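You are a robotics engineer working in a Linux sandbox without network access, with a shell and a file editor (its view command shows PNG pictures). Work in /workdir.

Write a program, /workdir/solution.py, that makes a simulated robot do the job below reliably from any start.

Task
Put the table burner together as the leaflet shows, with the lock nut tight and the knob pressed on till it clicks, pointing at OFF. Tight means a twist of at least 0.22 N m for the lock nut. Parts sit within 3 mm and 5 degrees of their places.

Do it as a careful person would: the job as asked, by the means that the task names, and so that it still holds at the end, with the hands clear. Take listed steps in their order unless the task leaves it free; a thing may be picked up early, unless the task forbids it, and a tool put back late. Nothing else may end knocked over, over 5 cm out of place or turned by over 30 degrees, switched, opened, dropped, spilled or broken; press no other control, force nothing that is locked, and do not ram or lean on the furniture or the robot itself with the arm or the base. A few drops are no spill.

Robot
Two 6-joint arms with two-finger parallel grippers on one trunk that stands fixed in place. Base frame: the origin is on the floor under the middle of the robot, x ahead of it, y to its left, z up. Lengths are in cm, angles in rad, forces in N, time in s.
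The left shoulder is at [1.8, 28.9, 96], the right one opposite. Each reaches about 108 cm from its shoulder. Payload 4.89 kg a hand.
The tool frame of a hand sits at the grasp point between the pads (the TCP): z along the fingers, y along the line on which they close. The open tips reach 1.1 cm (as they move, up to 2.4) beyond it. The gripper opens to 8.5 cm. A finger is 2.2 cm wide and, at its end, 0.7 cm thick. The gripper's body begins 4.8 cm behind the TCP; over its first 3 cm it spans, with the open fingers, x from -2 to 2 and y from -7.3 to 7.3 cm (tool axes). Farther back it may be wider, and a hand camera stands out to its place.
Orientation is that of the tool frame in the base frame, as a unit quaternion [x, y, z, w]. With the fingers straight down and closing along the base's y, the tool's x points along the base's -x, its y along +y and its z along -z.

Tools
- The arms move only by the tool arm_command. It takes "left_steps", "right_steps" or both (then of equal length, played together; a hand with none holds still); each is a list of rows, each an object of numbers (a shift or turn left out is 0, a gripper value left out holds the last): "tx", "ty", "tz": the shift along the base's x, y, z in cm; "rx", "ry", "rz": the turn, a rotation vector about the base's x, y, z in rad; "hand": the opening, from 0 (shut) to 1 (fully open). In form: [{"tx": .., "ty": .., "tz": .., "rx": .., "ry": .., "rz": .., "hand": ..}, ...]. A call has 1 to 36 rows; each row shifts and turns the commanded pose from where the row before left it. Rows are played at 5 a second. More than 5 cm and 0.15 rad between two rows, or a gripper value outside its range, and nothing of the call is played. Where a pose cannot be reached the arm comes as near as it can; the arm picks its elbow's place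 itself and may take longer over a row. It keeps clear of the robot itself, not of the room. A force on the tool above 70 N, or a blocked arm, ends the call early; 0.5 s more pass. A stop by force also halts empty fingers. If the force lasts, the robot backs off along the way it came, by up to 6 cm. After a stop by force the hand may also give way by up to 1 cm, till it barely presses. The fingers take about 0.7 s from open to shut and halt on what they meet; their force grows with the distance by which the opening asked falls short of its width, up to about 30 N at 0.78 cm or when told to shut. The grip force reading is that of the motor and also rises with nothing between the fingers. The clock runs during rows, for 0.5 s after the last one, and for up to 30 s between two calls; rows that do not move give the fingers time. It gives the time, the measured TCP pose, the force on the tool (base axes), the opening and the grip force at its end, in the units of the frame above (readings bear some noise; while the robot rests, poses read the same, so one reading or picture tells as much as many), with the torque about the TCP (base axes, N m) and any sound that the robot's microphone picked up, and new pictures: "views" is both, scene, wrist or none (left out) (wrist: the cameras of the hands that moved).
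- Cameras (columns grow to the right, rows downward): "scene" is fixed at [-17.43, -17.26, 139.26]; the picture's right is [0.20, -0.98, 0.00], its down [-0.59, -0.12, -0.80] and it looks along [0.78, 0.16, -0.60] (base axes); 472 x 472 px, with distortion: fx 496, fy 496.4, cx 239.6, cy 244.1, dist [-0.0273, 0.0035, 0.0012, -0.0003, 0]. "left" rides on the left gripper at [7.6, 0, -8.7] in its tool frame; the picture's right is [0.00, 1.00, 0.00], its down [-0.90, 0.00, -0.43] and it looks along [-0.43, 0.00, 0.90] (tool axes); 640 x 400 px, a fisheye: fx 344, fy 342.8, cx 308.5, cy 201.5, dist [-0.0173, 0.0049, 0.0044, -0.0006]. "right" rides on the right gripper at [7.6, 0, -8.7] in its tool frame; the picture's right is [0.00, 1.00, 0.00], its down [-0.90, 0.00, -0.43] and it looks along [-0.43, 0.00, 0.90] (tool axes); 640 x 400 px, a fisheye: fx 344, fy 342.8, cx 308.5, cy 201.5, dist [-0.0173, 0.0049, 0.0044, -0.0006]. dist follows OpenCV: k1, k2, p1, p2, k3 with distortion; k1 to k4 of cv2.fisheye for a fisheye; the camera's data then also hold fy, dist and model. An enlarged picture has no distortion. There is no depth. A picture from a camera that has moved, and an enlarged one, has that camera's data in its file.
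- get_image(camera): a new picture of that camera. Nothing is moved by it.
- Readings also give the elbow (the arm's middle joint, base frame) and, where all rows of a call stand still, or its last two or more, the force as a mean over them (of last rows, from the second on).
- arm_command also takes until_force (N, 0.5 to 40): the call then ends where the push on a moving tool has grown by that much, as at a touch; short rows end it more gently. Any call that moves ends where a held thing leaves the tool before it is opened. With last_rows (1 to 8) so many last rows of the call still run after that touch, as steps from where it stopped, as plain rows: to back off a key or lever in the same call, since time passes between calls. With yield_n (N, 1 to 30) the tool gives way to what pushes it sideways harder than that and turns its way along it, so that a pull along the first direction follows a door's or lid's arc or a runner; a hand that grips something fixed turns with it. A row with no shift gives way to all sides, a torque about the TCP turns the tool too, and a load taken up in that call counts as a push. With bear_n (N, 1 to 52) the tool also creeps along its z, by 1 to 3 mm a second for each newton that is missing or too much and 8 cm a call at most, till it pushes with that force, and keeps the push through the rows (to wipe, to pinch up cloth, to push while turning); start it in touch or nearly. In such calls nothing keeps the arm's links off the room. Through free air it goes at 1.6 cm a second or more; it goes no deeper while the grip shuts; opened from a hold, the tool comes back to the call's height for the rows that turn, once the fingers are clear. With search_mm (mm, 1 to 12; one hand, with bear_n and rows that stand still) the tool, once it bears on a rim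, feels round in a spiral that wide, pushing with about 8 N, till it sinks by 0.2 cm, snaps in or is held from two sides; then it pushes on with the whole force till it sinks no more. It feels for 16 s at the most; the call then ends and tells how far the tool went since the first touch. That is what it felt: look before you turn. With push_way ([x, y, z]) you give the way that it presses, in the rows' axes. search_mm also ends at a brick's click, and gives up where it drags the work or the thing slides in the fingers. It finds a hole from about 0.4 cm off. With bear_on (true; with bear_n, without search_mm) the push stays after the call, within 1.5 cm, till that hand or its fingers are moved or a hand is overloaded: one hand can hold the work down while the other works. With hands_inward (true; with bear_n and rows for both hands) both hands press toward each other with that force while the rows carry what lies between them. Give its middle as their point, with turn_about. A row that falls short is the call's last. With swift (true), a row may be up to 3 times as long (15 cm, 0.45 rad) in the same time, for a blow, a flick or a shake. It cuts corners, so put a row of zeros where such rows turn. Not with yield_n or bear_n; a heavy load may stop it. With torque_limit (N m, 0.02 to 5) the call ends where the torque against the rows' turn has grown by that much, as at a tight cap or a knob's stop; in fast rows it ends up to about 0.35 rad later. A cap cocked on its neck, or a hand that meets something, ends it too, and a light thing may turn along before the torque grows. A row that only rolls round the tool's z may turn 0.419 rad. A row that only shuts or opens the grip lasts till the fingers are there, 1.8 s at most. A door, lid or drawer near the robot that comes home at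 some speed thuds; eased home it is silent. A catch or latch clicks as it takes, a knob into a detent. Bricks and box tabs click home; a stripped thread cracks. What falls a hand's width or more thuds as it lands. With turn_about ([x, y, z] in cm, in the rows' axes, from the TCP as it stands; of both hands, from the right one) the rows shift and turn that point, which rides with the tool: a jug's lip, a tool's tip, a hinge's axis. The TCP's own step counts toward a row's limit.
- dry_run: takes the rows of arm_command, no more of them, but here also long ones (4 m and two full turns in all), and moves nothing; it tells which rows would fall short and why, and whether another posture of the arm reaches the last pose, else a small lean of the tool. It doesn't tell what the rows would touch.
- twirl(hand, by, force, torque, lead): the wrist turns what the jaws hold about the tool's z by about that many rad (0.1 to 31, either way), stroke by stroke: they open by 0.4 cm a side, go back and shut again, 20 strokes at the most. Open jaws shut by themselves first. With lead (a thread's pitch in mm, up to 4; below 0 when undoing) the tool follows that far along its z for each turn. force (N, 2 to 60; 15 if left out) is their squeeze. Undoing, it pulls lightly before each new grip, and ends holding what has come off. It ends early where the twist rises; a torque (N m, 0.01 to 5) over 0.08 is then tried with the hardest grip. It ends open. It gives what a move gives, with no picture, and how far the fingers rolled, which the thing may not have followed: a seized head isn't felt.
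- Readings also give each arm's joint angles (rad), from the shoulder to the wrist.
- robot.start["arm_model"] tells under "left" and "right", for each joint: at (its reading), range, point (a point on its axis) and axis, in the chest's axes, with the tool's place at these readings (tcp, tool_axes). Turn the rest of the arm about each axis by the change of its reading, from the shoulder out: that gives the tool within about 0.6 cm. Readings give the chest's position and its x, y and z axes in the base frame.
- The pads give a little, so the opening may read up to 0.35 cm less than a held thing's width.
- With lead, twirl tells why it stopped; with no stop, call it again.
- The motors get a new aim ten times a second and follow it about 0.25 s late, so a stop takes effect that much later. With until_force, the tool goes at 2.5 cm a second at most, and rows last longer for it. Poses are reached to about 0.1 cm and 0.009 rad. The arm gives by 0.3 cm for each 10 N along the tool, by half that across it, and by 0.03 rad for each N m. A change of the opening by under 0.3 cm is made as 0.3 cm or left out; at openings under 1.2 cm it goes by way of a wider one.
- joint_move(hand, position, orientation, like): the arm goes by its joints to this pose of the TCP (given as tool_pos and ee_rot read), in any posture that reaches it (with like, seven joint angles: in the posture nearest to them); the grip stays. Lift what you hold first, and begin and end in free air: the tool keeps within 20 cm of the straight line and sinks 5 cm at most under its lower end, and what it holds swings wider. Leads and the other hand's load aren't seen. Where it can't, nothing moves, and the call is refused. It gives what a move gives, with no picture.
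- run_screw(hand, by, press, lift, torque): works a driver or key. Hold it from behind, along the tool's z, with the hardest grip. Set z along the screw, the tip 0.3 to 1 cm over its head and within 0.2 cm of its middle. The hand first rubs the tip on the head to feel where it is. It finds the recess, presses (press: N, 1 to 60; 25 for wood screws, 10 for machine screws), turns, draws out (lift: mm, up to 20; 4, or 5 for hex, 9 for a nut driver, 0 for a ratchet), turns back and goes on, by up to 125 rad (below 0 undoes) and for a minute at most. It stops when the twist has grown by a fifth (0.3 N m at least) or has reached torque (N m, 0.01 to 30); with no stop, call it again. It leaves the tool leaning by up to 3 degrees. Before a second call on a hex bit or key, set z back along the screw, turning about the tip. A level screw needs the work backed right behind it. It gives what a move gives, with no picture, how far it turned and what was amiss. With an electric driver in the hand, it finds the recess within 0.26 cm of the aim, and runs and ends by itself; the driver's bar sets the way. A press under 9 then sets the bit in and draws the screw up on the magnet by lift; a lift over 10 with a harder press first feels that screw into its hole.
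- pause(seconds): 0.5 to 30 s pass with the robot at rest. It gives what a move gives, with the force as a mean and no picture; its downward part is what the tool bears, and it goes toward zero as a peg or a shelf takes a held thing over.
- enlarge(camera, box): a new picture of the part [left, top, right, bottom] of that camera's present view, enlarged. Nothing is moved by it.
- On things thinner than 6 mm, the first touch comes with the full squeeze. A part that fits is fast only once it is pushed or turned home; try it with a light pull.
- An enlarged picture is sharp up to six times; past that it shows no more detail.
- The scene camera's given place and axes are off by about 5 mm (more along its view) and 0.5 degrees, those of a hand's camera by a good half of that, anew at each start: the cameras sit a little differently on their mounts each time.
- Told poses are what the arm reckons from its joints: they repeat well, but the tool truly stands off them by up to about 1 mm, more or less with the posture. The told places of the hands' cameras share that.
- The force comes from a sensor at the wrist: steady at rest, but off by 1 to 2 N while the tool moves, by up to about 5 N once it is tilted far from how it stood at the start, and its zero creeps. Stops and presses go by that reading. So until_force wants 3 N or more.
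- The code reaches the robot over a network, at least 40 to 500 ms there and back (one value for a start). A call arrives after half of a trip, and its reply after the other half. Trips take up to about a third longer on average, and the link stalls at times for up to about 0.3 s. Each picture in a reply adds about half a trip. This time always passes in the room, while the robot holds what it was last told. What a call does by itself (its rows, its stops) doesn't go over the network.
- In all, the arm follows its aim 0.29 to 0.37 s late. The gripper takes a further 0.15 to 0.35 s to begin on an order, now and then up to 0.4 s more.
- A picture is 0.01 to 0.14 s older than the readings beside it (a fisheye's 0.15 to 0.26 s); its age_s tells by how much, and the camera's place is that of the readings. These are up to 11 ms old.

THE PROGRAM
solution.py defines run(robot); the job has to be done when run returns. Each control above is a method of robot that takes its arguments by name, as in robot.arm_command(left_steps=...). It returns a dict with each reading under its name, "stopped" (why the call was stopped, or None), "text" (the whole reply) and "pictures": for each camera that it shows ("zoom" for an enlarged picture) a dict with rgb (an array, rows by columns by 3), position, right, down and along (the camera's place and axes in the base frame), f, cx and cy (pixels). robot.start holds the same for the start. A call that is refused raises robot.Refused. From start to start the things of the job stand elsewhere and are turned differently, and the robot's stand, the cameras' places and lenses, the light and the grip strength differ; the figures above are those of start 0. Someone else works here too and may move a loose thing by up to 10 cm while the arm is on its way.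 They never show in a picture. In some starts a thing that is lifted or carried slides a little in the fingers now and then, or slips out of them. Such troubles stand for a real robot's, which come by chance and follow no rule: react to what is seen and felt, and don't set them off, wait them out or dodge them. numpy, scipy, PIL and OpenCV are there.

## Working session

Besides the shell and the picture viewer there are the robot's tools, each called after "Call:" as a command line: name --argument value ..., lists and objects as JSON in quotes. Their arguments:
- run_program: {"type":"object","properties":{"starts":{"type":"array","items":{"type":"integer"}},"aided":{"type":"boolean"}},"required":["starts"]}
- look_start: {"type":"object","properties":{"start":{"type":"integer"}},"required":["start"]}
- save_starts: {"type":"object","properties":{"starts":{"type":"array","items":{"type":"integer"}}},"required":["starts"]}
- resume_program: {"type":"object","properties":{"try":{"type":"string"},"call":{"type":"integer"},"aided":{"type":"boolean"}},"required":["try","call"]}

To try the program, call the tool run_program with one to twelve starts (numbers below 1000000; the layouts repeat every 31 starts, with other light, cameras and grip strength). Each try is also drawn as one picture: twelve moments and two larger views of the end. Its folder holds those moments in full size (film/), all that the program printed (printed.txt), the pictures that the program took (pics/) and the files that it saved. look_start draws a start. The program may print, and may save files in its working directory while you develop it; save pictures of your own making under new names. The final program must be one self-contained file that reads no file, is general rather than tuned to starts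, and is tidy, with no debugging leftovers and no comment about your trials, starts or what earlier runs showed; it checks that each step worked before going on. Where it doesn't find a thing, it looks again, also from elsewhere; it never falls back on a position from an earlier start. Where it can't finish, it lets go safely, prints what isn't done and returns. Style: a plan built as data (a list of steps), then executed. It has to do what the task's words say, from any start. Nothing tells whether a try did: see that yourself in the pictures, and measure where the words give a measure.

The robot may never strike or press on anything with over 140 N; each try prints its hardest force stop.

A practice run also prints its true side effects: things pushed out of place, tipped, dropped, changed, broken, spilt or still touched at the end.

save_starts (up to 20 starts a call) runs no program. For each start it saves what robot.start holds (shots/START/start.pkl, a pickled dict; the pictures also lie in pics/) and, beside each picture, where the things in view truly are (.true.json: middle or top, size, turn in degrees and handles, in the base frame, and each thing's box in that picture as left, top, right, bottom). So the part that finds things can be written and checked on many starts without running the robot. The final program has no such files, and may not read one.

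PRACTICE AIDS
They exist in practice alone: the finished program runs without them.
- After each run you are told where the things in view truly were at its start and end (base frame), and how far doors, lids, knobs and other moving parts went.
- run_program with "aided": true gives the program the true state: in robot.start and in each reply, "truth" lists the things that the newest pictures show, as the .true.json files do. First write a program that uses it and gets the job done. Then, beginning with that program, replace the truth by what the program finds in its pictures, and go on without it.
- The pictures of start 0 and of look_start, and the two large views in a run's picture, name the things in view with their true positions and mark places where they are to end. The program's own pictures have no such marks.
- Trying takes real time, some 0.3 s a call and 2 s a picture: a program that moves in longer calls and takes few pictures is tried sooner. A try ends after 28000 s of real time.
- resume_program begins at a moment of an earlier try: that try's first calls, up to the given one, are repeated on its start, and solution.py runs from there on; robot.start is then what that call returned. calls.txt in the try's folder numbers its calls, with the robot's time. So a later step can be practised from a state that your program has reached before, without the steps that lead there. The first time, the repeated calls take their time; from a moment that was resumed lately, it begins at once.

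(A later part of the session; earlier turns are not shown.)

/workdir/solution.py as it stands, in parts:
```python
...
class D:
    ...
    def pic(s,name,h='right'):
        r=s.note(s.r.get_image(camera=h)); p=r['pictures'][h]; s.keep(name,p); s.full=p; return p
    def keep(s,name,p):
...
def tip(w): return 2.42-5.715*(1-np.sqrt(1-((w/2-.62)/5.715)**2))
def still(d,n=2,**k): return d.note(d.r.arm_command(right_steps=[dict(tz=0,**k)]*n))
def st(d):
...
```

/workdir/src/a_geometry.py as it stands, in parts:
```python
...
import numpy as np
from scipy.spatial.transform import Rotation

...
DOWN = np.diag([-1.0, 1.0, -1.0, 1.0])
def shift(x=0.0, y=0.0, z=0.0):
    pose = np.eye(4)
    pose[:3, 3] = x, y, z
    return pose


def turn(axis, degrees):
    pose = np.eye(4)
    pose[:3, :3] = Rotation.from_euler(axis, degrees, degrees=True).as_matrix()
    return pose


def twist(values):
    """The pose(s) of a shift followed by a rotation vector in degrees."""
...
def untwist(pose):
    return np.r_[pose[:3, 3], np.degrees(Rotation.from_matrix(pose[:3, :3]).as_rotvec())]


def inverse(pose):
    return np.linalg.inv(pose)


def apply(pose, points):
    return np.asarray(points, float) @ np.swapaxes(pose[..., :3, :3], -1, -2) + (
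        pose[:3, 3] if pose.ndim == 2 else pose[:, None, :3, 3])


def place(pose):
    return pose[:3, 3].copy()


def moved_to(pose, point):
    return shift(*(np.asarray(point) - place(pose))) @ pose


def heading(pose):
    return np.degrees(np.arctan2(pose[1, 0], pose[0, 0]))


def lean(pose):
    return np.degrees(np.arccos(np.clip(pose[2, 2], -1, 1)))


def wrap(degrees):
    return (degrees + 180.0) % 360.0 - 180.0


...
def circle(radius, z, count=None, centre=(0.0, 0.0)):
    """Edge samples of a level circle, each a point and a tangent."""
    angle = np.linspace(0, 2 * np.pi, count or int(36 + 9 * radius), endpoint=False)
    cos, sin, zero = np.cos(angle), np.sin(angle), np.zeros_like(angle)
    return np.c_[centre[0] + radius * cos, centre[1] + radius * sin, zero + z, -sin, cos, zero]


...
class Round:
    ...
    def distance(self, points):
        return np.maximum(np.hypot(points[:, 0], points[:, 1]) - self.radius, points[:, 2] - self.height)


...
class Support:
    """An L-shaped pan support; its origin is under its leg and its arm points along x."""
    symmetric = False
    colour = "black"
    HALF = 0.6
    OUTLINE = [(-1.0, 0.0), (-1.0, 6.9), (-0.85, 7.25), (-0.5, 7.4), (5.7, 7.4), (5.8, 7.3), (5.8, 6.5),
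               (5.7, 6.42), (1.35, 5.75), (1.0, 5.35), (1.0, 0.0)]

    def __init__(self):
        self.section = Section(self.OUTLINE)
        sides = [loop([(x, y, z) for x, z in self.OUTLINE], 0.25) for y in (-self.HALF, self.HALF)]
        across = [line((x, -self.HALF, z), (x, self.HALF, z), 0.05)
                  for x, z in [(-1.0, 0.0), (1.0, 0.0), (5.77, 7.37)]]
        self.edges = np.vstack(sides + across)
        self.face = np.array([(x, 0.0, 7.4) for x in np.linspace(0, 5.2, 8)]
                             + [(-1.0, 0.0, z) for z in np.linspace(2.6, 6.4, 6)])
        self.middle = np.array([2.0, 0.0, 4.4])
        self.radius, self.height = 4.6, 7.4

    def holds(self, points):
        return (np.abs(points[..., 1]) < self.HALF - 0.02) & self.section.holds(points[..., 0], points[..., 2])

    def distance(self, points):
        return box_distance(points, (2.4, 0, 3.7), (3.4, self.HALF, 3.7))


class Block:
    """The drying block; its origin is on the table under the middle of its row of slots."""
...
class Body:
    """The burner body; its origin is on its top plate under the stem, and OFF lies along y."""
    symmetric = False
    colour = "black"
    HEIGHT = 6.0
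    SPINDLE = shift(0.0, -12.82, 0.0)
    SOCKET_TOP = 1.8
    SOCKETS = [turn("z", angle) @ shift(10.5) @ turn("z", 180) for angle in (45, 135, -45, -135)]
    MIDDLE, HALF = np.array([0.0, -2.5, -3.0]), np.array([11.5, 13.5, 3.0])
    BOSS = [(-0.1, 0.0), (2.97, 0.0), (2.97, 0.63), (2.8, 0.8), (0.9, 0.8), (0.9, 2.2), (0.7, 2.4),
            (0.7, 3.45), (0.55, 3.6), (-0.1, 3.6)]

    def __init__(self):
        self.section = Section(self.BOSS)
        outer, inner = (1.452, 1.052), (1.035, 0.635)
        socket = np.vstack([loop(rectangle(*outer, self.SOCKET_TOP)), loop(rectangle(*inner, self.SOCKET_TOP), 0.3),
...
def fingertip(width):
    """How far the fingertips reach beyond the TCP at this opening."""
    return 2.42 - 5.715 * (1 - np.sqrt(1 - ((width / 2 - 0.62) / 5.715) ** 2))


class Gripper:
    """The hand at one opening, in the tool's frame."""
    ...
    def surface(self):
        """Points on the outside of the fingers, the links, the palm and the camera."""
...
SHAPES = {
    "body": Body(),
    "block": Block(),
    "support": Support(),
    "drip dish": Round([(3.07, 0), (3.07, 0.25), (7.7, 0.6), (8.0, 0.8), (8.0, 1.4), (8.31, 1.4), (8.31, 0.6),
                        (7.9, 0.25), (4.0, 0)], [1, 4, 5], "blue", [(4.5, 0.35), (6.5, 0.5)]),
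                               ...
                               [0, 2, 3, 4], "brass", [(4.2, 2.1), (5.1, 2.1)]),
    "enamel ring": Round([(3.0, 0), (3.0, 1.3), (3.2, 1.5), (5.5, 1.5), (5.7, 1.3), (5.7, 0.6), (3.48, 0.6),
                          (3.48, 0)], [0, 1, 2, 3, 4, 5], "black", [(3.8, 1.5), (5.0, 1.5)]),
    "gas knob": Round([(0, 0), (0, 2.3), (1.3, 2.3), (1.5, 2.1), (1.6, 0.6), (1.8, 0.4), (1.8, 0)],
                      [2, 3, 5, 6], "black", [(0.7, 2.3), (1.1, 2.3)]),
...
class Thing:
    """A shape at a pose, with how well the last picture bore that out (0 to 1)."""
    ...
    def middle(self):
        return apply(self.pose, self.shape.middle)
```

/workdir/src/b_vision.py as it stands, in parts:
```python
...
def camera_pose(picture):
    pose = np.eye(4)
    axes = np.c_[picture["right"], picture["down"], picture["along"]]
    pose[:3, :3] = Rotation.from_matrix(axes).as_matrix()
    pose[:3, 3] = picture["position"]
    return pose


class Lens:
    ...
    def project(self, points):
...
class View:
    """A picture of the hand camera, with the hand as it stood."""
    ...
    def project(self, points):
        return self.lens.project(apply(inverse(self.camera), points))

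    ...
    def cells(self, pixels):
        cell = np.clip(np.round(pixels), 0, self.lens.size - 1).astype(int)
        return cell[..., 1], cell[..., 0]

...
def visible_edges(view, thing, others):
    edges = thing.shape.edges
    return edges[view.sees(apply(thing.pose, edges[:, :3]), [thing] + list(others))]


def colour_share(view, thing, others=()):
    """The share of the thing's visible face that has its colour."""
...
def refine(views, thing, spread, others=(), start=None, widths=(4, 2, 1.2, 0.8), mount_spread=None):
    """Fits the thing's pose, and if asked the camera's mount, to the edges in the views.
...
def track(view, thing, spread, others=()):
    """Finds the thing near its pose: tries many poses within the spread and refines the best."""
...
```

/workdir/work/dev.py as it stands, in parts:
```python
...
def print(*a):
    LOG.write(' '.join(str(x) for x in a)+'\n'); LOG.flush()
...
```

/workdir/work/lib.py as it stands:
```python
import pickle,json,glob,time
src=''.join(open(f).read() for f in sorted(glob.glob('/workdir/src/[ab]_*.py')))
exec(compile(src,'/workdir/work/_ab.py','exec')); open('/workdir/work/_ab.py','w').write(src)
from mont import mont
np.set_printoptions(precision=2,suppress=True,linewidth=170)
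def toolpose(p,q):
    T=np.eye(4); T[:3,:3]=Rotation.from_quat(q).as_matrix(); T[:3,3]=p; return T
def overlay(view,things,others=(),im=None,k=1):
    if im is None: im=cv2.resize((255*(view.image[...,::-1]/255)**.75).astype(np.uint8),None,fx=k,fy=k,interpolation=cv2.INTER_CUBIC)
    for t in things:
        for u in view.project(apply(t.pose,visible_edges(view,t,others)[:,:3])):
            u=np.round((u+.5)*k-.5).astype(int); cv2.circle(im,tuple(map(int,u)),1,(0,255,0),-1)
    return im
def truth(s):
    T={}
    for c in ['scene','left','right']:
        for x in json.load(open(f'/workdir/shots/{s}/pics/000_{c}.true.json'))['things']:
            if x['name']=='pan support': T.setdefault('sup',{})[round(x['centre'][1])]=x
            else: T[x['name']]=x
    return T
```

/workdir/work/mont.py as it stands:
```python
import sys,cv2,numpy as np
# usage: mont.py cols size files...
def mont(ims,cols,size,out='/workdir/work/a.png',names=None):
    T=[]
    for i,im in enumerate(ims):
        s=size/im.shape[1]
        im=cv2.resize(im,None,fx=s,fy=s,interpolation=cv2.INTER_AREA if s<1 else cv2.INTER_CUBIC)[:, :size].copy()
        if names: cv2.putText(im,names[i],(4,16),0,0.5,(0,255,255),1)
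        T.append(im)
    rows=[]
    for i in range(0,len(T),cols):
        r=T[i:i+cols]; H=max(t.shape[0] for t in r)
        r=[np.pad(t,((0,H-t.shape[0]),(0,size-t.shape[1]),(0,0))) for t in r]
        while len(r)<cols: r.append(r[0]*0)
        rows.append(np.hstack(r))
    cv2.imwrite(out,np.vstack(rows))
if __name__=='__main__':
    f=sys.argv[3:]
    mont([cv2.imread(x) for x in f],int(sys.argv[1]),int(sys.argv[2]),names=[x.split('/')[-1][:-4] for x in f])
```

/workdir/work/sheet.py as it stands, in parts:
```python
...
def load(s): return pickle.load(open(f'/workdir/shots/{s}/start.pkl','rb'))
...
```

```bash
cd /workdir/work && python3 -c "
from lib import *
for s in range(31):
    st=pickle.load(open(f'/workdir/shots/{s}/start.pkl','rb')); T=truth(s)
    f=lambda n:(T[n]['centre'][:2] if n in T else None)
    print(s,st['left_tool_pos'],st['right_tool_pos'],st['chest position'],'leaf',f('leaflet'),T['leaflet']['yaw'],T['leaflet']['tilt'],'blk',f('drying block'),T['drying block']['yaw'] if 'drying block' in T else None)
print(st['arm_model']['right']); print(st.keys())
"
```

```text
0 [54.71, 12.27, 100.67] [63.94, -42.34, 105.22] [0.0, 0.02, 96.01] leaf [63.0, 26.5] -6.0 0 blk [89.1, 3.4] -1.0
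1 [54.89, 11.41, 104.17] [65.27, -28.2, 104.15] [0.01, 0.0, 96.0] leaf [49.9, 24.6] 0.0 0 blk [89.1, -13.2] -6.0
2 [53.0, 18.35, 104.17] [68.46, -41.9, 106.13] [-0.01, 0.01, 96.0] leaf [61.1, 24.4] 0.0 0 blk None None
3 [53.8, 15.82, 107.37] [65.31, -28.21, 106.78] [0.0, -0.02, 96.0] leaf [49.2, 24.8] 0.0 0 blk None None
4 [53.43, 16.87, 101.41] [54.73, -35.03, 103.56] [-0.0, 0.01, 95.99] leaf [62.1, 27.4] -6.0 0 blk None None
5 [64.34, 18.81, 102.86] [64.0, -41.86, 109.91] [-0.03, -0.01, 96.01] leaf [61.3, 26.5] 0.0 0 blk None None
6 [58.31, 17.72, 109.82] [69.2, -34.08, 101.32] [-0.0, -0.01, 95.99] leaf [56.8, 25.8] -4.0 0 blk [89.3, -3.7] -7.0
7 [54.16, 14.47, 110.09] [61.65, -38.0, 103.56] [0.0, 0.01, 95.98] leaf [58.0, 26.4] 1.0 0 blk None None
8 [65.17, 24.89, 107.67] [49.7, -33.63, 109.12] [-0.01, -0.01, 95.98] leaf [65.5, 25.3] -2.0 0 blk None None
9 [58.15, 14.85, 108.39] [58.57, -38.85, 101.82] [0.01, -0.01, 95.98] leaf [57.1, 24.4] 4.0 0 blk None None
10 [54.39, 13.83, 104.87] [64.19, -40.62, 104.15] [-0.01, -0.01, 96.01] leaf [64.5, 26.9] 0.0 0 blk None None
11 [54.57, 12.7, 101.01] [60.78, -32.7, 105.2] [-0.02, -0.01, 96.0] leaf [59.9, 25.5] -6.0 0 blk [88.3, 0.0] 3.0
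12 [53.6, 16.22, 101.77] [65.28, -28.19, 101.83] [0.0, 0.0, 95.98] leaf [56.0, 24.2] 1.0 0 blk [88.7, -1.3] 2.0
13 [64.2, 18.61, 108.31] [67.03, -32.19, 104.39] [-0.0, 0.02, 96.0] leaf [58.1, 26.9] -8.0 0 blk None None
14 [55.05, 10.65, 110.28] [52.3, -30.53, 103.67] [0.03, 0.01, 95.99] leaf [51.6, 35.5] -42.0 99 blk None None
15 [53.7, 16.17, 107.39] [60.64, -41.9, 111.24] [-0.01, 0.01, 96.01] leaf [58.1, 25.2] -7.0 0 blk None None
16 [53.84, 15.6, 109.35] [54.35, -32.04, 105.4] [-0.02, 0.01, 95.99] leaf [66.6, 24.4] 2.0 0 blk None None
17 [55.34, 9.1, 105.02] [64.83, -44.59, 103.88] [-0.01, 0.02, 96.0] leaf [56.8, 26.5] -11.0 0 blk None None
18 [55.19, 9.64, 109.15] [54.5, -27.75, 100.48] [-0.01, -0.01, 96.0] leaf [67.0, 24.5] -2.0 0 blk None None
19 [54.95, 11.23, 105.5] [65.26, -28.2, 105.46] [-0.01, -0.01, 95.99] leaf [54.3, 27.3] -8.0 0 blk None None
20 [67.47, 20.72, 103.07] [52.34, -33.23, 102.7] [-0.01, -0.02, 95.99] leaf [64.1, 25.2] 1.0 0 blk [90.3, -2.2] -12.0
21 [53.36, 17.18, 103.29] [64.25, -35.35, 101.82] [-0.01, 0.01, 96.0] leaf [59.2, 28.2] 6.0 0 blk None None
22 [59.77, 13.63, 107.07] [54.0, -38.43, 106.52] [-0.01, 0.02, 95.98] leaf [64.7, 25.8] 5.0 0 blk None None
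23 [51.61, 21.83, 110.21] [64.89, -31.79, 106.23] [-0.02, -0.01, 95.99] leaf [65.0, 27.2] 4.0 0 blk None None
24 [54.75, 11.99, 106.03] [58.02, -31.5, 100.64] [0.01, -0.01, 96.01] leaf [64.9, 27.4] -9.0 0 blk None None
25 [54.92, 11.33, 103.39] [56.72, -41.63, 102.46] [-0.01, 0.0, 96.01] leaf [57.5, 27.6] -3.0 0 blk None None
26 [53.85, 15.41, 110.94] [57.43, -28.26, 101.89] [-0.01, -0.01, 96.01] leaf [66.6, 26.2] -4.0 0 blk None None
27 [53.96, 15.07, 109.61] [50.96, -23.42, 107.27] [-0.01, 0.01, 96.01] leaf [73.6, 39.2] 43.0 99 blk None None
28 [53.77, 15.91, 109.8] [61.57, -30.57, 105.49] [0.0, 0.02, 95.99] leaf [54.3, 27.9] -10.0 0 blk None None
29 [54.45, 13.28, 100.76] [65.29, -28.22, 100.7] [-0.0, -0.01, 96.01] leaf [52.7, 28.3] -6.0 0 blk None None
30 [53.11, 17.95, 105.59] [65.02, -32.79, 105.15] [-0.02, 0.0, 96.02] leaf [82.0, 9.2] -119.0 16 blk None None
{'at': [-0.07173, 0.23318, 0.0, 1.5427, 1.77605, 1.57062, -0.07121], 'range': [[-2.96706, 2.96706], [-1.65806, 1.95477], [0.0, 0.0], [0.03491, 2.86234], [-1.15192, 4.76475], [-2.96706, 2.96706], [-3.05433, 3.05433]], 'point': [[6.0, -42.0, 0.0], [6.99, -28.24, 0.0], [6.99, -28.24, 0.0], [15.85, -42.01, 41.35], [54.13, -44.75, 33.37], [55.04, -32.09, 33.37], [65.01, -32.8, 23.37]], 'axis': [[0.0, 0.0, 1.0], [0.0716, 0.9974, 0.0], [0.0, 0.0, 0.0], [0.0716, 0.9974, 0.0], [-0.0716, -0.9974, 0.0], [-0.9974, 0.0716, -0.0001], [0.0001, 0.0002, -1.0]], 'slides': [False, False, False, False, False, False, False], 'tcp': [65.01, -32.8, 9.16], 'tool_axes': [[-1.0, 0.0005, -0.0001], [0.0005, 1.0, 0.0002], [0.0001, 0.0002, -1.0]]}
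dict_keys(['stopped', 'text', 'time_s', 'left_tool_pos', 'left_ee_rot', 'left_ft_force', 'left_wrist_torque', 'left_width', 'left_gripper_force', 'left_joint angles', 'left_elbow', 'right_tool_pos', 'right_ee_rot', 'right_ft_force', 'right_wrist_torque', 'right_width', 'right_gripper_force', 'right_joint angles', 'right_elbow', 'chest position', 'chest axes', 'head pan, tilt', 'pictures', 'arm_model'])
```

```bash
cd /workdir && cat >> src/b_vision.py <<'E'
def calibrate(views, body):
    """The body and the change of the camera's mount that agree with all the views."""
    fits = [track(view, body, (0.8, 0.8, 0.8, 1.0, 1.0, 1.5)) for view in views]
    pairs = [(view, fit) for view, fit in zip(views, fits) if fit.match > 0.5]
    if len(pairs) < 4:
        return replace(body, match=0.0), np.eye(4)

    def misfit(values):
        pose, mount = body.pose @ twist(values[:6]), twist(values[6:])
        gaps = [apply(view.camera @ mount @ inverse(view.camera) @ fit.pose, body.shape.face)
                - apply(pose, body.shape.face) for view, fit in pairs]
        return np.r_[np.ravel(gaps), 0.02 * values]

    values = least_squares(misfit, np.zeros(12), loss="soft_l1", f_scale=0.1).x
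    mount = twist(values[6:])
    for view in views:
        view.camera = view.camera @ mount
    body, rest = refine(views, replace(body, pose=body.pose @ twist(values[:6])), (0.5, 0.5, 0.5, 0.3, 0.3, 1.0),
                        widths=(3, 1.5, 1.0, 0.8), mount_spread=(0.3, 0.3, 0.3, 0.5, 0.5, 0.5))
    return body, mount @ rest


E
sed -i 's/^from scipy.spatial.transform import Rotation/from scipy.optimize import least_squares\nfrom scipy.spatial.transform import Rotation/' src/a_geometry.py
cd work && cat > t3.py <<'E'
from lib import *
for run in ['006_start22','006_start5']:
  D=pickle.load(open(f'/workdir/runs/{run}/shots.pkl','rb')); S={s['name']:s for s in D['shots']}
  def V(s,mount=np.eye(4)):
    T=np.eye(4); T[:3,:3]=s['pose'][1]; T[:3,3]=s['pose'][0]
    return View(s,mount,Thing(Gripper(s['width']),T))
  c=D['T']['burner body']; P=shift(*c['centre'][:2],80)@turn('z',c['yaw'])@shift(0,1.25,0); print(place(P),c['yaw'])
  for sel in [range(19),[0,2,5,13,14],[3,1,4,13,15],[0,14,15,16],[0,2,5,13,14,15,16]]:
    t0=time.time()
    vs=[V(S['v%02d'%i]) for i in sel]
    b,m=calibrate(vs,Thing(SHAPES['body'],P@shift(.3,-.3,.3)))
    print(list(sel),untwist(b.pose),round(b.match,2),untwist(m),round(time.time()-t0,1))
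  vs=[V(S['v%02d'%i],m) for i in range(19)]
  for i,v in enumerate(vs):
    t=track(v,b,(.3,.3,0,0,0,1)); print(i,untwist(inverse(b.pose)@t.pose),round(t.match,2))
mont([overlay(v,[b]) for v in [vs[i] for i in (0,2,13,14,15,16)]],3,640)
E
python3 t3.py
```

```text
[57.02 -3.75 80.  ] -1.0
[0, 1, 2, 3, 4, 5, 6, 7, 8, 9, 10, 11, 12, 13, 14, 15, 16, 17, 18] [56.98 -3.75 79.99  0.02 -0.07 -1.28] 0.86 [-0.12  0.2  -0.19  0.3   0.34  0.06] 10.0
[0, 2, 5, 13, 14] [56.98 -3.74 79.94 -0.1  -0.02 -0.9 ] 0.91 [-0.11  0.22 -0.15  0.36  0.32 -0.36] 2.8
[3, 1, 4, 13, 15] [56.98 -3.74 79.95 -0.08 -0.12 -1.31] 0.89 [-0.03  0.15 -0.13  0.28  0.17  0.04] 2.3
[0, 14, 15, 16] [56.98 -3.72 80.02  0.09 -0.06 -0.87] 0.92 [-0.16  0.2  -0.2   0.3   0.43 -0.33] 1.9
[0, 2, 5, 13, 14, 15, 16] [56.98 -3.74 79.99 -0.04 -0.09 -0.9 ] 0.89 [-0.14  0.18 -0.18  0.28  0.39 -0.32] 3.4
0 [-0.    0.03  0.   -0.    0.    0.  ] 0.92
1 [ 0.01 -0.04  0.   -0.    0.   -0.01] 0.95
2 [ 0.01 -0.03  0.   -0.    0.   -0.08] 0.94
3 [ 0.02 -0.06  0.   -0.    0.    0.01] 0.95
4 [ 0.04 -0.03  0.   -0.    0.    0.  ] 0.95
5 [ 0.03 -0.01  0.   -0.    0.   -0.  ] 0.96
6 [-0.01 -0.04  0.   -0.    0.   -0.08] 0.95
7 [-0.01 -0.05  0.   -0.    0.    0.02] 0.95
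8 [-0.04 -0.01  0.   -0.   -0.   -0.01] 0.95
9 [-0.01 -0.13  0.   -0.    0.   -0.02] 0.96
10 [-0.03  0.07  0.   -0.    0.    0.02] 0.92
11 [ 0.02 -0.1   0.   -0.    0.   -0.01] 0.92
12 [ 0.01 -0.01  0.   -0.    0.    0.  ] 0.91
13 [-0.05 -0.01  0.   -0.    0.    0.06] 0.91
14 [-0.   -0.01  0.   -0.   -0.   -0.05] 0.96
15 [ 0.    0.04  0.   -0.    0.    0.05] 0.89
16 [-0.   -0.    0.   -0.    0.    0.05] 0.92
17 [-0.06  0.07  0.   -0.    0.   -0.02] 0.92
18 [-0.05  0.    0.   -0.    0.   -0.03] 0.94
[57.66 -4.95 80.  ] 2.0
[0, 1, 2, 3, 4, 5, 6, 7, 8, 9, 10, 11, 12, 13, 14, 15, 16, 17, 18] [57.66 -5.01 80.02  0.14  0.03  2.17] 0.86 [-0.14  0.45 -1.34 -0.08  0.24 -0.04] 9.4
[0, 2, 5, 13, 14] [57.66 -5.   80.03  0.01 -0.05  2.34] 0.88 [-0.03  0.41 -1.37 -0.19  0.07 -0.29] 2.9
[3, 1, 4, 13, 15] [57.65 -5.01 79.98  0.02  0.03  2.46] 0.94 [-0.11  0.41 -1.29 -0.1   0.24 -0.38] 2.3
[0, 14, 15, 16] [57.67 -5.   80.05  0.13  0.06  2.8 ] 0.9 [-0.19  0.49 -1.4  -0.05  0.37 -0.7 ] 1.8
[0, 2, 5, 13, 14, 15, 16] [57.66 -5.01 80.04  0.07  0.04  2.25] 0.89 [-0.06  0.45 -1.36 -0.11  0.11 -0.18] 3.2
0 [ 0.03  0.08  0.    0.    0.   -0.  ] 0.9
1 [ 0.01 -0.02  0.    0.    0.   -0.06] 0.93
2 [-0.03 -0.    0.    0.    0.   -0.04] 0.96
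3 [-0.    0.02  0.    0.    0.   -0.  ] 0.96
4 [-0.    0.03  0.    0.    0.   -0.  ] 0.96
5 [ 0.01 -0.02  0.    0.    0.    0.12] 0.95
6 [ 0.03 -0.02  0.    0.    0.   -0.04] 0.96
7 [ 0.03 -0.02  0.    0.    0.    0.03] 0.95
8 [0.05 0.06 0.   0.   0.   0.19] 0.95
9 [ 0.01 -0.02  0.    0.    0.   -0.01] 0.96
10 [ 0.    0.14 -0.    0.    0.   -0.01] 0.94
11 [ 0.01 -0.09  0.    0.    0.   -0.03] 0.94
12 [ 0.01  0.04  0.    0.    0.   -0.03] 0.95
13 [-0.   -0.01 -0.    0.    0.    0.04] 0.93
14 [-0.   -0.    0.    0.    0.   -0.06] 0.95
15 [ 0.01 -0.01  0.    0.    0.   -0.06] 0.92
16 [ 0.   -0.01  0.    0.    0.   -0.  ] 0.94
17 [0.01 0.04 0.   0.   0.   0.01] 0.96
18 [-0.01 -0.01  0.    0.    0.    0.02] 0.96
```

View /workdir/work/a.png

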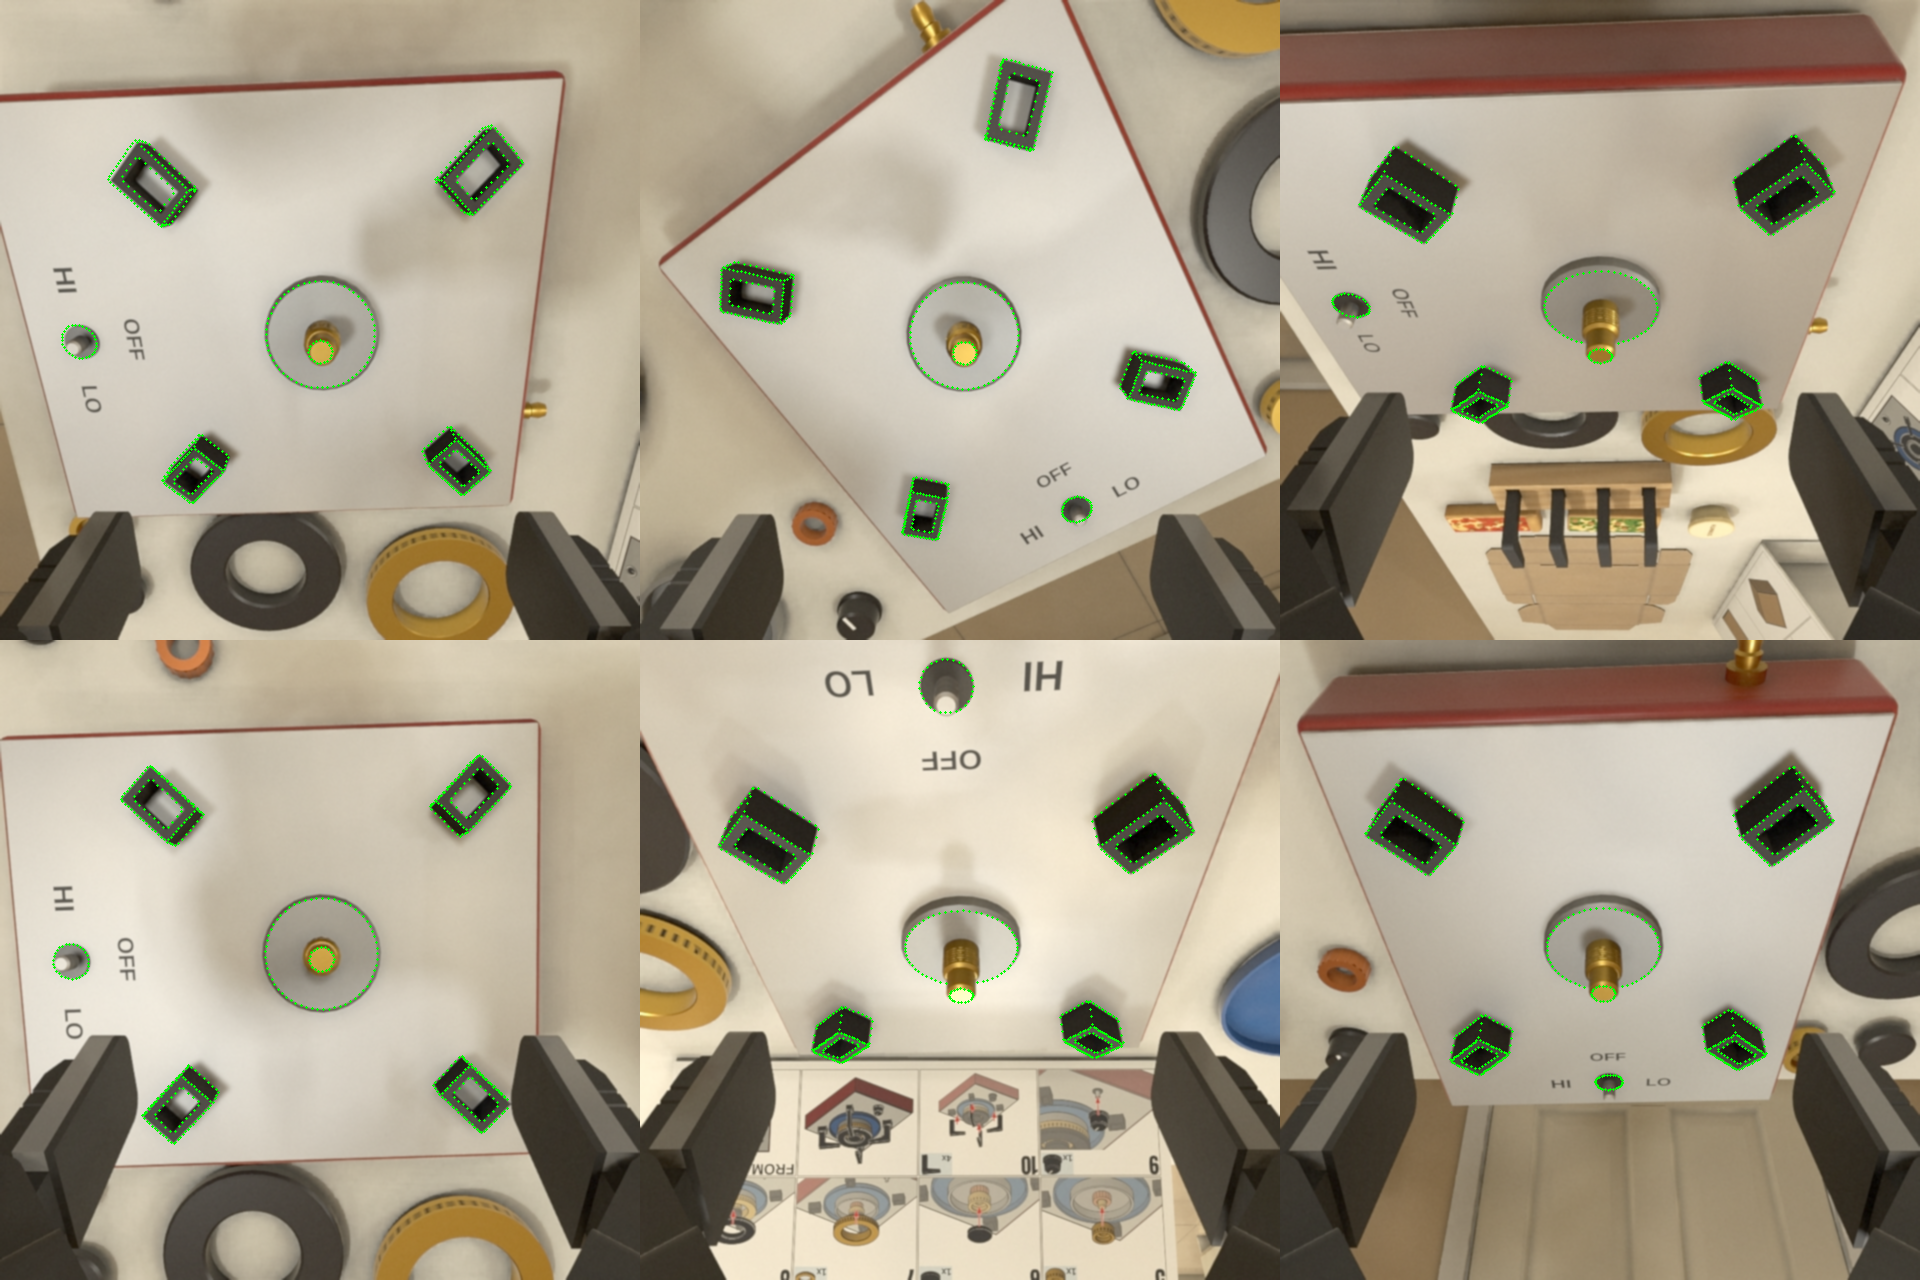

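```bash
cd /workdir && cat > src/c_arm.py <<'E'
# ---------------------------------------------------------------------------------------------
# Moving
# ---------------------------------------------------------------------------------------------

OPEN = 8.53


class Trouble(Exception):
    """An attempt went wrong; another one may mend it."""


def tool_pose(reading, side):
    pose = shift(*reading[side + "_tool_pos"])
    pose[:3, :3] = Rotation.from_quat(reading[side + "_ee_rot"]).as_matrix()
    return pose


def rows_along(start, path, stride):
    """The rows that lead in straight lines through the poses of the path."""
    rows = []
    for goal in path:
        way = np.r_[place(goal) - place(start), Rotation.from_matrix(goal[:3, :3] @ start[:3, :3].T).as_rotvec()]
        count = int(np.ceil(max(np.linalg.norm(way[:3]) / stride, np.linalg.norm(way[3:]) / 0.14, 1)))
        rows += [dict(zip(("tx", "ty", "tz", "rx", "ry", "rz"), map(float, way / count))) for _ in range(count)]
        start = goal
    return rows


def still(count):
    return [{"tz": 0.0} for _ in range(count)]


class Arm:
    """The right arm with its hand and camera."""

    def __init__(self, robot):
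        self.robot, self.reading = robot, robot.start
        picture = robot.start["pictures"]["right"]
        self.lens = Lens(picture)
        self.eye = inverse(self.pose) @ camera_pose(picture)
        self.mount = np.eye(4)

    @property
    def pose(self):
        return tool_pose(self.reading, "right")

    @property
    def width(self):
        return self.reading["right_width"]

    def play(self, rows, **options):
        """Plays the rows and tells why they were stopped, if they were."""
        for first in range(0, len(rows), 36):
            self.reading = self.robot.arm_command(right_steps=rows[first:first + 36], **options)
            if self.reading["stopped"]:
                return self.reading["stopped"]
        return None

    def move(self, *path, stride=4.5, width=None):
        """Goes through free air and comes to rest."""
        rows = rows_along(self.pose, path, stride) + still(2)
        if width is not None:
            rows[0]["hand"] = float(np.clip(width / OPEN, 0, 1))
        stopped = self.play(rows)
        if stopped:
            raise Trouble(f"a move was stopped: {stopped}")

    def settle(self, goal):
        """Takes out what is left of the way to the goal."""
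        for _ in range(3):
            error = untwist(inverse(goal) @ self.pose)
            if np.linalg.norm(error[:3]) < 0.025 and np.linalg.norm(error[3:]) < 0.25:
                return
            self.move(goal, stride=1.0)

    def feel(self, goal, force=5.0, stride=0.3):
        """Goes gently towards the goal and tells whether it touched something on the way."""
        return self.play(rows_along(self.pose, [goal], stride) + still(1), until_force=force) is not None

    def grip(self, width):
        self.play([{"hand": float(np.clip(width / OPEN, 0, 1))}] + still(1))

    def twirl(self, **options):
        self.reading = self.robot.twirl(hand="right", **options)
        return self.reading

    def reaches(self, *path):
        return "short" not in self.robot.dry_run(right_steps=rows_along(self.pose, path, 30.0)[:36])["text"]

    def look(self, points=None):
        """A view of all that the camera sees, or one enlarged around these points."""
        box = None
        if points is not None:
            pixels = self.lens.project(apply(inverse(self.pose @ self.eye @ self.mount), points))
            low, high = np.maximum(pixels.min(0) - 12, 0), np.minimum(pixels.max(0) + 12, self.lens.size)
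            if min(high - low) > 20 and max(high - low) < 370:
                box = [int(value) for value in (*low, *high)]
        if box:
            picture = self.robot.enlarge(camera="right", box=box)["pictures"]["zoom"]
        else:
            picture = self.robot.get_image(camera="right")["pictures"]["right"]
        return View(picture, self.mount, Thing(Gripper(self.width), self.pose))

    def aimed_at(self, point, distance, yaw=0.0, pitch=0.0):
        """The tool pose that has the point in the middle of the picture."""
        pose = turn("z", yaw) @ turn("y", -pitch) @ DOWN
        return shift(*(point - apply(pose @ self.eye, (0, 0, distance)))) @ pose


def park_left_arm(robot):
    start = tool_pose(robot.start, "left")
    rows = rows_along(start, [shift(z=18) @ start, moved_to(start, (35, 50, 125))], 4.5)
    robot.arm_command(left_steps=rows[:36])


E
cat > src/d_plan.py <<'E'
# ---------------------------------------------------------------------------------------------
# The plan
# ---------------------------------------------------------------------------------------------

@dataclass(frozen=True)
class Grip:
    """How a part is held: the opening, the fingertips' height on it and their way from its axis."""
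    width: float
    tips: float
    aside: float = 0.0
    from_inside: bool = False

    def opening(self, play):
        return self.width - play if self.from_inside else self.width + play


@dataclass(frozen=True, eq=False)
class Step:
    """A part, its seat on the body, the way from first touch to that seat and how it is made fast."""
    part: str
    seat: np.ndarray
    depth: float
    grip: Grip
    finish: str = "rest"

    @property
    def shape(self):
        return SHAPES[self.part]


PLAN = [
    Step("drip dish", shift(z=0.0), 3.6, Grip(0.3, 0.7, aside=8.15)),
    Step("burner base", shift(z=0.8), 2.8, Grip(0.55, 0.9, aside=5.13)),
    Step("lock nut", shift(z=1.3), 2.3, Grip(3.17, 0.35), "screw"),
    Step("small flame crown", shift(z=2.5), 1.1, Grip(3.81, 0.8)),
    Step("small enamel disc", shift(z=3.88), 0.62, Grip(4.2, 0.6)),
    Step("large flame crown", shift(z=2.1), 0.7, Grip(5.56, 1.52, from_inside=True)),
    Step("enamel ring", shift(z=3.6), 0.6, Grip(4.28, 0.92, from_inside=True)),
    Step("gas knob", Body.SPINDLE @ shift(z=0.2), 1.2, Grip(3.23, 0.7), "click"),
] + [Step("pan support", socket, 1.8, Grip(1.21, 5.2), "press") for socket in Body.SOCKETS]


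E
sed -i 's/"support": Support()/"pan support": Support()/; s/for angle in (45, 135, -45, -135)/for angle in (135, -135, 45, -45)/' src/a_geometry.py
cat > src/e_job.py <<'E'
# ---------------------------------------------------------------------------------------------
# Doing it
# ---------------------------------------------------------------------------------------------

TABLE_GUESS = 74.0
LOOKOUTS = [shift(x, y, z) @ DOWN for x, y, z in [(52, -6, 104), (30, -7, 103), (72, -6, 101)]]
CALIBRATION = [(0, 25), (100, 5), (50, -15), (-50, -15), (-100, 5)]


def around(thing, margin):
    """Points that take in the thing with a margin."""
    points = apply(thing.pose, thing.shape.edges[::3, :3])
    return np.vstack([points + step for step in np.vstack([np.eye(3), -np.eye(3)]) * margin])


class Job:
    def __init__(self, robot):
        self.robot, self.arm = robot, Arm(robot)
        self.body = None
        self.loose = {}
        self.supports = []
        self.done = []
        self.hold = None

    # --- what is where ---

    @property
    def table(self):
        return self.body.pose[2, 3] - Body.HEIGHT

    def seated(self, step):
        return Thing(step.shape, self.body.pose @ step.seat)

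    def held(self):
        return replace(self.hold, pose=self.arm.pose @ self.hold.pose)

    def things(self, but=None):
        things = [self.body, *map(self.seated, self.done), *self.loose.values(), *self.supports]
        return [thing for thing in things if thing is not but]

    def clearance(self, tool, width, but=None):
        points = apply(tool, Gripper(width).surface())
        return min(thing.shape.distance(apply(inverse(thing.pose), points)).min() for thing in self.things(but))

    def examine(self, thing, spread, margin=1.0):
        view = self.arm.look(around(thing, margin))
        seen = track(view, thing, spread, self.things(thing))
        return marked(view, seen) if thing.shape is SHAPES["gas knob"] else seen

    def travel(self, goal, width=None):
        """Goes over everything on the table to the goal."""
        start = self.arm.pose
        height = self.body.pose[2, 3] + (16.0 if self.hold and not self.hold.shape.symmetric else 12.0)
        path = [shift(z=max(0.0, height - pose[2, 3])) @ pose for pose in (start, goal)]
        for index, pose in enumerate(path):
            if np.hypot(pose[0, 3] - 6, pose[1, 3] + 42) > 88:
                path[index] = shift(x=-7) @ pose
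        self.arm.move(*path, goal, stride=3.0 if self.hold else 4.5, width=width)

    # --- getting ready ---

    def prepare(self):
        park_left_arm(self.robot)
        self.arm.move(LOOKOUTS[0], width=OPEN)
        view = self.arm.look()
        body = search(view, SHAPES["body"], TABLE_GUESS + Body.HEIGHT, range(-20, 21, 5))[0]
        views = []
        for yaw, pitch in CALIBRATION:
            self.arm.move(self.arm.aimed_at(place(body.pose), 28, yaw, pitch))
            views.append(self.arm.look(around(body, 0.5)))
        self.body, self.arm.mount = calibrate(views + [view], body)
        self.survey([step.part for step in PLAN if step.shape.symmetric] + ["block"])

    def survey(self, names):
        names = list(names)
        for lookout in LOOKOUTS[1:]:
            self.arm.move(lookout)
            view = self.arm.look()
            for name in list(names):
                shape = SHAPES[name]
                for guess in search(view, shape, self.table, (0,) if shape.symmetric else range(-20, 21, 5), [self.body]):
                    near = np.linalg.norm(place(guess.pose) - place(view.camera)) < 50
                    if guess.match > 0.55 and near and self.body.shape.distance(apply(inverse(self.body.pose), [guess.middle()]))[0] > 0:
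                        seen = self.examine(guess, (0.4, 0.4, 0.1, 0, 0, 0 if shape.symmetric else 3))
                        if seen.match > 0.6:
                            self.loose[name] = seen
                            names.remove(name)
                            break
        self.supports = [Thing(SHAPES["pan support"], self.loose["block"].pose @ slot) for slot in Block.SLOTS]

    # --- picking up ---

    def grasps(self, step, thing):
        """The tool poses that can take the thing, the handiest first."""
        grip = step.grip
        if not thing.shape.symmetric:
            return [thing.pose @ shift(0.4, 0, 6.3) @ turn("y", -pitch) @ DOWN @ shift(z=-1.2) for pitch in range(22, 43, 4)]
        upright = moved_to(np.eye(4), place(thing.pose))
        yaws = sorted(range(-90, 91, 15), key=abs)
        return [upright @ turn("z", yaw) @ shift(0, -side * grip.aside, grip.tips + fingertip(grip.width)) @ DOWN
                for side in (1, -1) for yaw in yaws]

    def pick(self, step):
        if step.shape.symmetric:
            thing = self.loose[step.part]
            spread = (0.6, 0.6, 0.03, 0, 0, 0)
        else:
            thing = max(self.supports, key=lambda support: support.pose[1, 3])
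            spread = (0.5, 0.3, 0.1, 1.5, 2.5, 3)
        opening = step.grip.opening(0.8 if step.grip.from_inside else 1.4)
        grasps = self.grasps(step, thing)
        if step.shape.symmetric:
            choice = int(np.argmax([min(self.clearance(grasp, opening, thing), 0.6) for grasp in grasps]))
        else:
            choice = next(index for index, grasp in enumerate(grasps) if self.arm.reaches(shift(z=5) @ grasp))
        self.travel(shift(z=4.5) @ grasps[choice], width=opening)
        seen = self.examine(thing, spread)
        grasp = self.grasps(step, seen)[choice]
        above = shift(z=step.shape.height - step.grip.tips + 0.5) @ grasp
        self.arm.move(above)
        self.arm.settle(above)
        if self.arm.feel(grasp, stride=0.5):
            raise Trouble("the fingers met something")
        self.arm.grip(OPEN if step.grip.from_inside else 0.0)
        if abs(self.arm.width - step.grip.width) > 0.25:
            raise Trouble("the grip is wrong")
        self.hold = replace(seen, pose=inverse(self.arm.pose) @ seen.pose)
        self.loose.pop(step.part, None)
        self.supports = [support for support in self.supports if support is not thing]
        self.arm.move(shift(z=3.0) @ self.arm.pose, stride=0.6)

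    # --- putting on ---

    def tool_for(self, pose):
        """The tool pose that brings the held part to this pose."""
        goal = pose @ inverse(self.hold.pose)
        if self.hold.shape.symmetric and self.hold.shape is not SHAPES["gas knob"]:
            goal = pose @ turn("z", -heading(goal @ DOWN)) @ inverse(self.hold.pose)
        return goal

    def measure_hold(self, step, looseness=1.0):
        tool = self.arm.pose
        held = self.held()
        spread = np.array((0.25, 0.25, 0.3, 4, 4, 0) if step.shape.symmetric else (0.4, 0.05, 0.3, 0.3, 3, 0.3))
        seen = self.examine(held, spread * looseness, 0.4)
        self.hold = replace(seen, pose=inverse(tool) @ seen.pose)

    def insert(self, step):
        seat = self.seated(step).pose
        self.travel(self.tool_for(shift(z=step.depth + 4) @ seat))
        self.measure_hold(step)
        mouth = shift(z=step.depth + 0.5) @ seat
        self.arm.move(self.tool_for(mouth), stride=1.5)
        self.measure_hold(step, 0.4)
        self.arm.settle(self.tool_for(mouth))
        end = 0.75 if step.part == "enamel ring" else -0.3
        self.arm.feel(self.tool_for(shift(z=end) @ seat))
        note("gap", step.part, untwist(inverse(seat) @ self.held().pose))
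        self.measure_hold(step, 0.4)
        gap = untwist(inverse(seat) @ self.held().pose)
        note("gap seen", gap)
        if step.finish == "screw":
            self.arm.grip(step.grip.opening(0.8))
            self.arm.settle(moved_to(DOWN, (*seat[:2, 3], self.arm.pose[2, 3])))
            for _ in range(3):
                reply = self.arm.twirl(by=20, lead=1.5, torque=0.3)
                note(reply["text"])
        if step.finish == "click":
            self.arm.feel(self.tool_for(shift(z=-1.5) @ seat), force=30)
            note(self.arm.reading["text"])
            note("gap", step.part, untwist(inverse(seat) @ self.held().pose))
        if step.finish == "press" and gap[2] > 0.3:
            self.arm.play(still(2), bear_n=10, search_mm=3, push_way=[0, 0, -1])
            note(self.arm.reading["text"])
            note("gap", step.part, untwist(inverse(seat) @ self.held().pose))

    def release(self, step):
        self.arm.grip(step.grip.opening(0.4 if step.grip.from_inside else 1.0))
        self.hold = None
        self.arm.move(shift(z=4) @ self.arm.pose, stride=1.0)

    def confirm(self, step):
        seat = self.seated(step)
        if step.shape.symmetric:
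            self.arm.move(self.arm.aimed_at(seat.middle(), 24), width=OPEN)
        seen = self.examine(seat, (0.2, 0.2, 0.3, 3, 3, 0 if step.shape.symmetric else 2))
        note("confirm", step.part, untwist(inverse(seat.pose) @ seen.pose), seen.match)
        self.done.append(step)


def run(robot):
    job = Job(robot)
    job.prepare()
    for step in PLAN:
        job.pick(step)
        job.insert(step)
        job.release(step)
        job.confirm(step)
    job.arm.move(LOOKOUTS[0])
E
cat >> src/b_vision.py <<'E'
def marked(view, knob):
    """The knob, turned so that its y axis runs along its white mark."""
    angles = np.arange(-180, 180, 0.5)
    radii = np.linspace(0.35, 1.1, 8)
    rays = np.c_[-np.sin(np.radians(angles)), np.cos(np.radians(angles)), 0 * angles]
    points = apply(knob.pose, (rays[:, None] * radii[:, None] + (0, 0, knob.shape.height)).reshape(-1, 3))
    light = view.image[view.cells(view.project(points))].mean(1).reshape(len(angles), -1)
    sides = np.maximum(np.roll(light, 60, axis=0), np.roll(light, -60, axis=0))
    stripe = np.median(light - sides, axis=1)
    if stripe.max() < 12:
        return replace(knob, match=0.0)
    peak = angles[stripe.argmax()]
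    offsets = wrap(angles - peak)
    weights = np.maximum(stripe - stripe.max() / 2, 0) * (np.abs(offsets) < 25)
    return replace(knob, pose=knob.pose @ turn("z", peak + np.average(offsets, weights=weights)))


E
cat > work/debug.py <<'E'


# ======================= development layer =======================
import pickle as _pk, time as _time, traceback as _tb, os as _os
np.set_printoptions(precision=2, suppress=True, linewidth=200)
_LOG = open("log.txt", "a"); _S = dict(n=0, t=0.0, pic=0, truth={}, recs=[])
_os.makedirs("dbg", exist_ok=True)
def note(*a):
    _LOG.write("[%d %.0fs] " % (_S["n"], _S["t"]) + " ".join(("%.2f" % x) if isinstance(x, float) else str(x) for x in a) + "\n"); _LOG.flush()
def _brief(text):
    return " | ".join(l for l in text.split("\n") if not l.startswith(("left", "right_", "right joints", "chest", "time_s")))[:600]
def _name(shape):
    return next((k for k, v in SHAPES.items() if v is shape), "?")
class _Robot:
    def __init__(s, r): s.r = r; s.start = r.start; s.Refused = r.Refused
    def __getattr__(s, name):
        f = getattr(s.r, name)
        def call(**k):
            _S["n"] += 1
            r = f(**k); _S["t"] = r.get("time_s", _S["t"]) or _S["t"]
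            for t in r.get("truth") or []: _S["truth"][t["name"] + (str(round(t["centre"][1])) if t["name"] == "pan support" else "")] = t
            _S["last_truth"] = r.get("truth")
            if name in ("get_image", "enlarge"): return r
            rows = k.get("right_steps", []); o = {a: b for a, b in k.items() if "steps" not in a}
            hand = [round(x["hand"] * 8.53, 2) for x in rows if "hand" in x]
            note("   ", name, len(rows), o or "", hand or "", r.get("right_tool_pos"), "F", r.get("right_ft_force"), "M", r.get("right_wrist_torque"), "w", r.get("right_width"), r.get("right_gripper_force"), _brief(r["text"]))
            return r
        return call
def _pack(t): return (_name(t.shape), t.pose, t.match)
def _draw(view, things, others, label):
    im = (255 * (view.image[..., ::-1] / 255) ** .7).astype(np.uint8).copy()
    for t, c in things:
        for u in view.project(apply(t.pose, visible_edges(view, t, others)[:, :3])):
            cv2.circle(im, tuple(map(int, np.round(u))), 1, c, -1)
    cv2.imwrite("dbg/%03d_%s.jpg" % (_S["n"], label.replace(" ", "_")), im, [cv2.IMWRITE_JPEG_QUALITY, 88])
_vinit = View.__init__
def _vi(self, picture, mount, hand):
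    _vinit(self, picture, mount, hand); self.n = _S["n"]
    _pk.dump(dict(picture={k: v for k, v in picture.items() if k != "rgb"}, png=cv2.imencode(".jpg", picture["rgb"], [cv2.IMWRITE_JPEG_QUALITY, 97])[1], mount=mount, width=hand.shape.half * 2, tool=hand.pose, truth=_S.get("last_truth")), open("dbg/view%03d.pkl" % self.n, "wb"))
View.__init__ = _vi
_track = track
def track(view, thing, spread, others=()):
    t0 = _time.process_time(); r = _track(view, thing, spread, others); n = _name(thing.shape)
    tr = [t for t in (_S.get("last_truth") or []) if t["name"].endswith(n)]
    tr = min(tr, key=lambda t: np.linalg.norm(t["centre"] - r.middle())) if tr else None
    note("track", n, "at", place(r.pose), "lean %.1f head %.1f" % (lean(r.pose), heading(r.pose)), "change", untwist(inverse(thing.pose) @ r.pose), "match", r.match, "colour", colour_share(view, r, others), "%.1fs" % (_time.process_time() - t0),
         ("TRUE", tr["centre"], tr["foot_top_z"], tr["yaw"], tr["tilt"]) if tr else "")
    _draw(view, [(r, (0, 255, 0))], others, n)
    _S["recs"].append((view.n, _pack(thing), np.array(spread), [_pack(o) for o in others], _pack(r))); _pk.dump(_S["recs"], open("dbg/tracks.pkl", "wb"))
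    return r
_search = search
def search(view, shape, *a, **k):
    r = _search(view, shape, *a, **k); note("search", _name(shape), [(place(t.pose).round(1).tolist(), round(t.match, 2)) for t in r]); return r
_cal = calibrate
def calibrate(views, body):
    b, m = _cal(views, body); note("calibrate", untwist(b.pose), b.match, untwist(m)); return b, m
_tinit = Trouble.__init__
def _ti(self, *a):
    _tinit(self, *a); note("TROUBLE", *a)
Trouble.__init__ = _ti
_run = run
def run(robot):
    try:
        _run(_Robot(robot)); note("END")
    except Exception:
        note(_tb.format_exc()); print(_tb.format_exc()[-600:])
E
cat > work/build.sh <<'E'
#!/bin/sh
cd /workdir; cat src/[a-z]_*.py > solution.py
if [ "$1" != final ]; then cat work/debug.py >> solution.py; fi
python3 -c "import ast;ast.parse(open('/workdir/solution.py').read())" && wc -l solution.py
E
chmod +x work/build.sh; work/build.sh
```

```text
1005 solution.py
```

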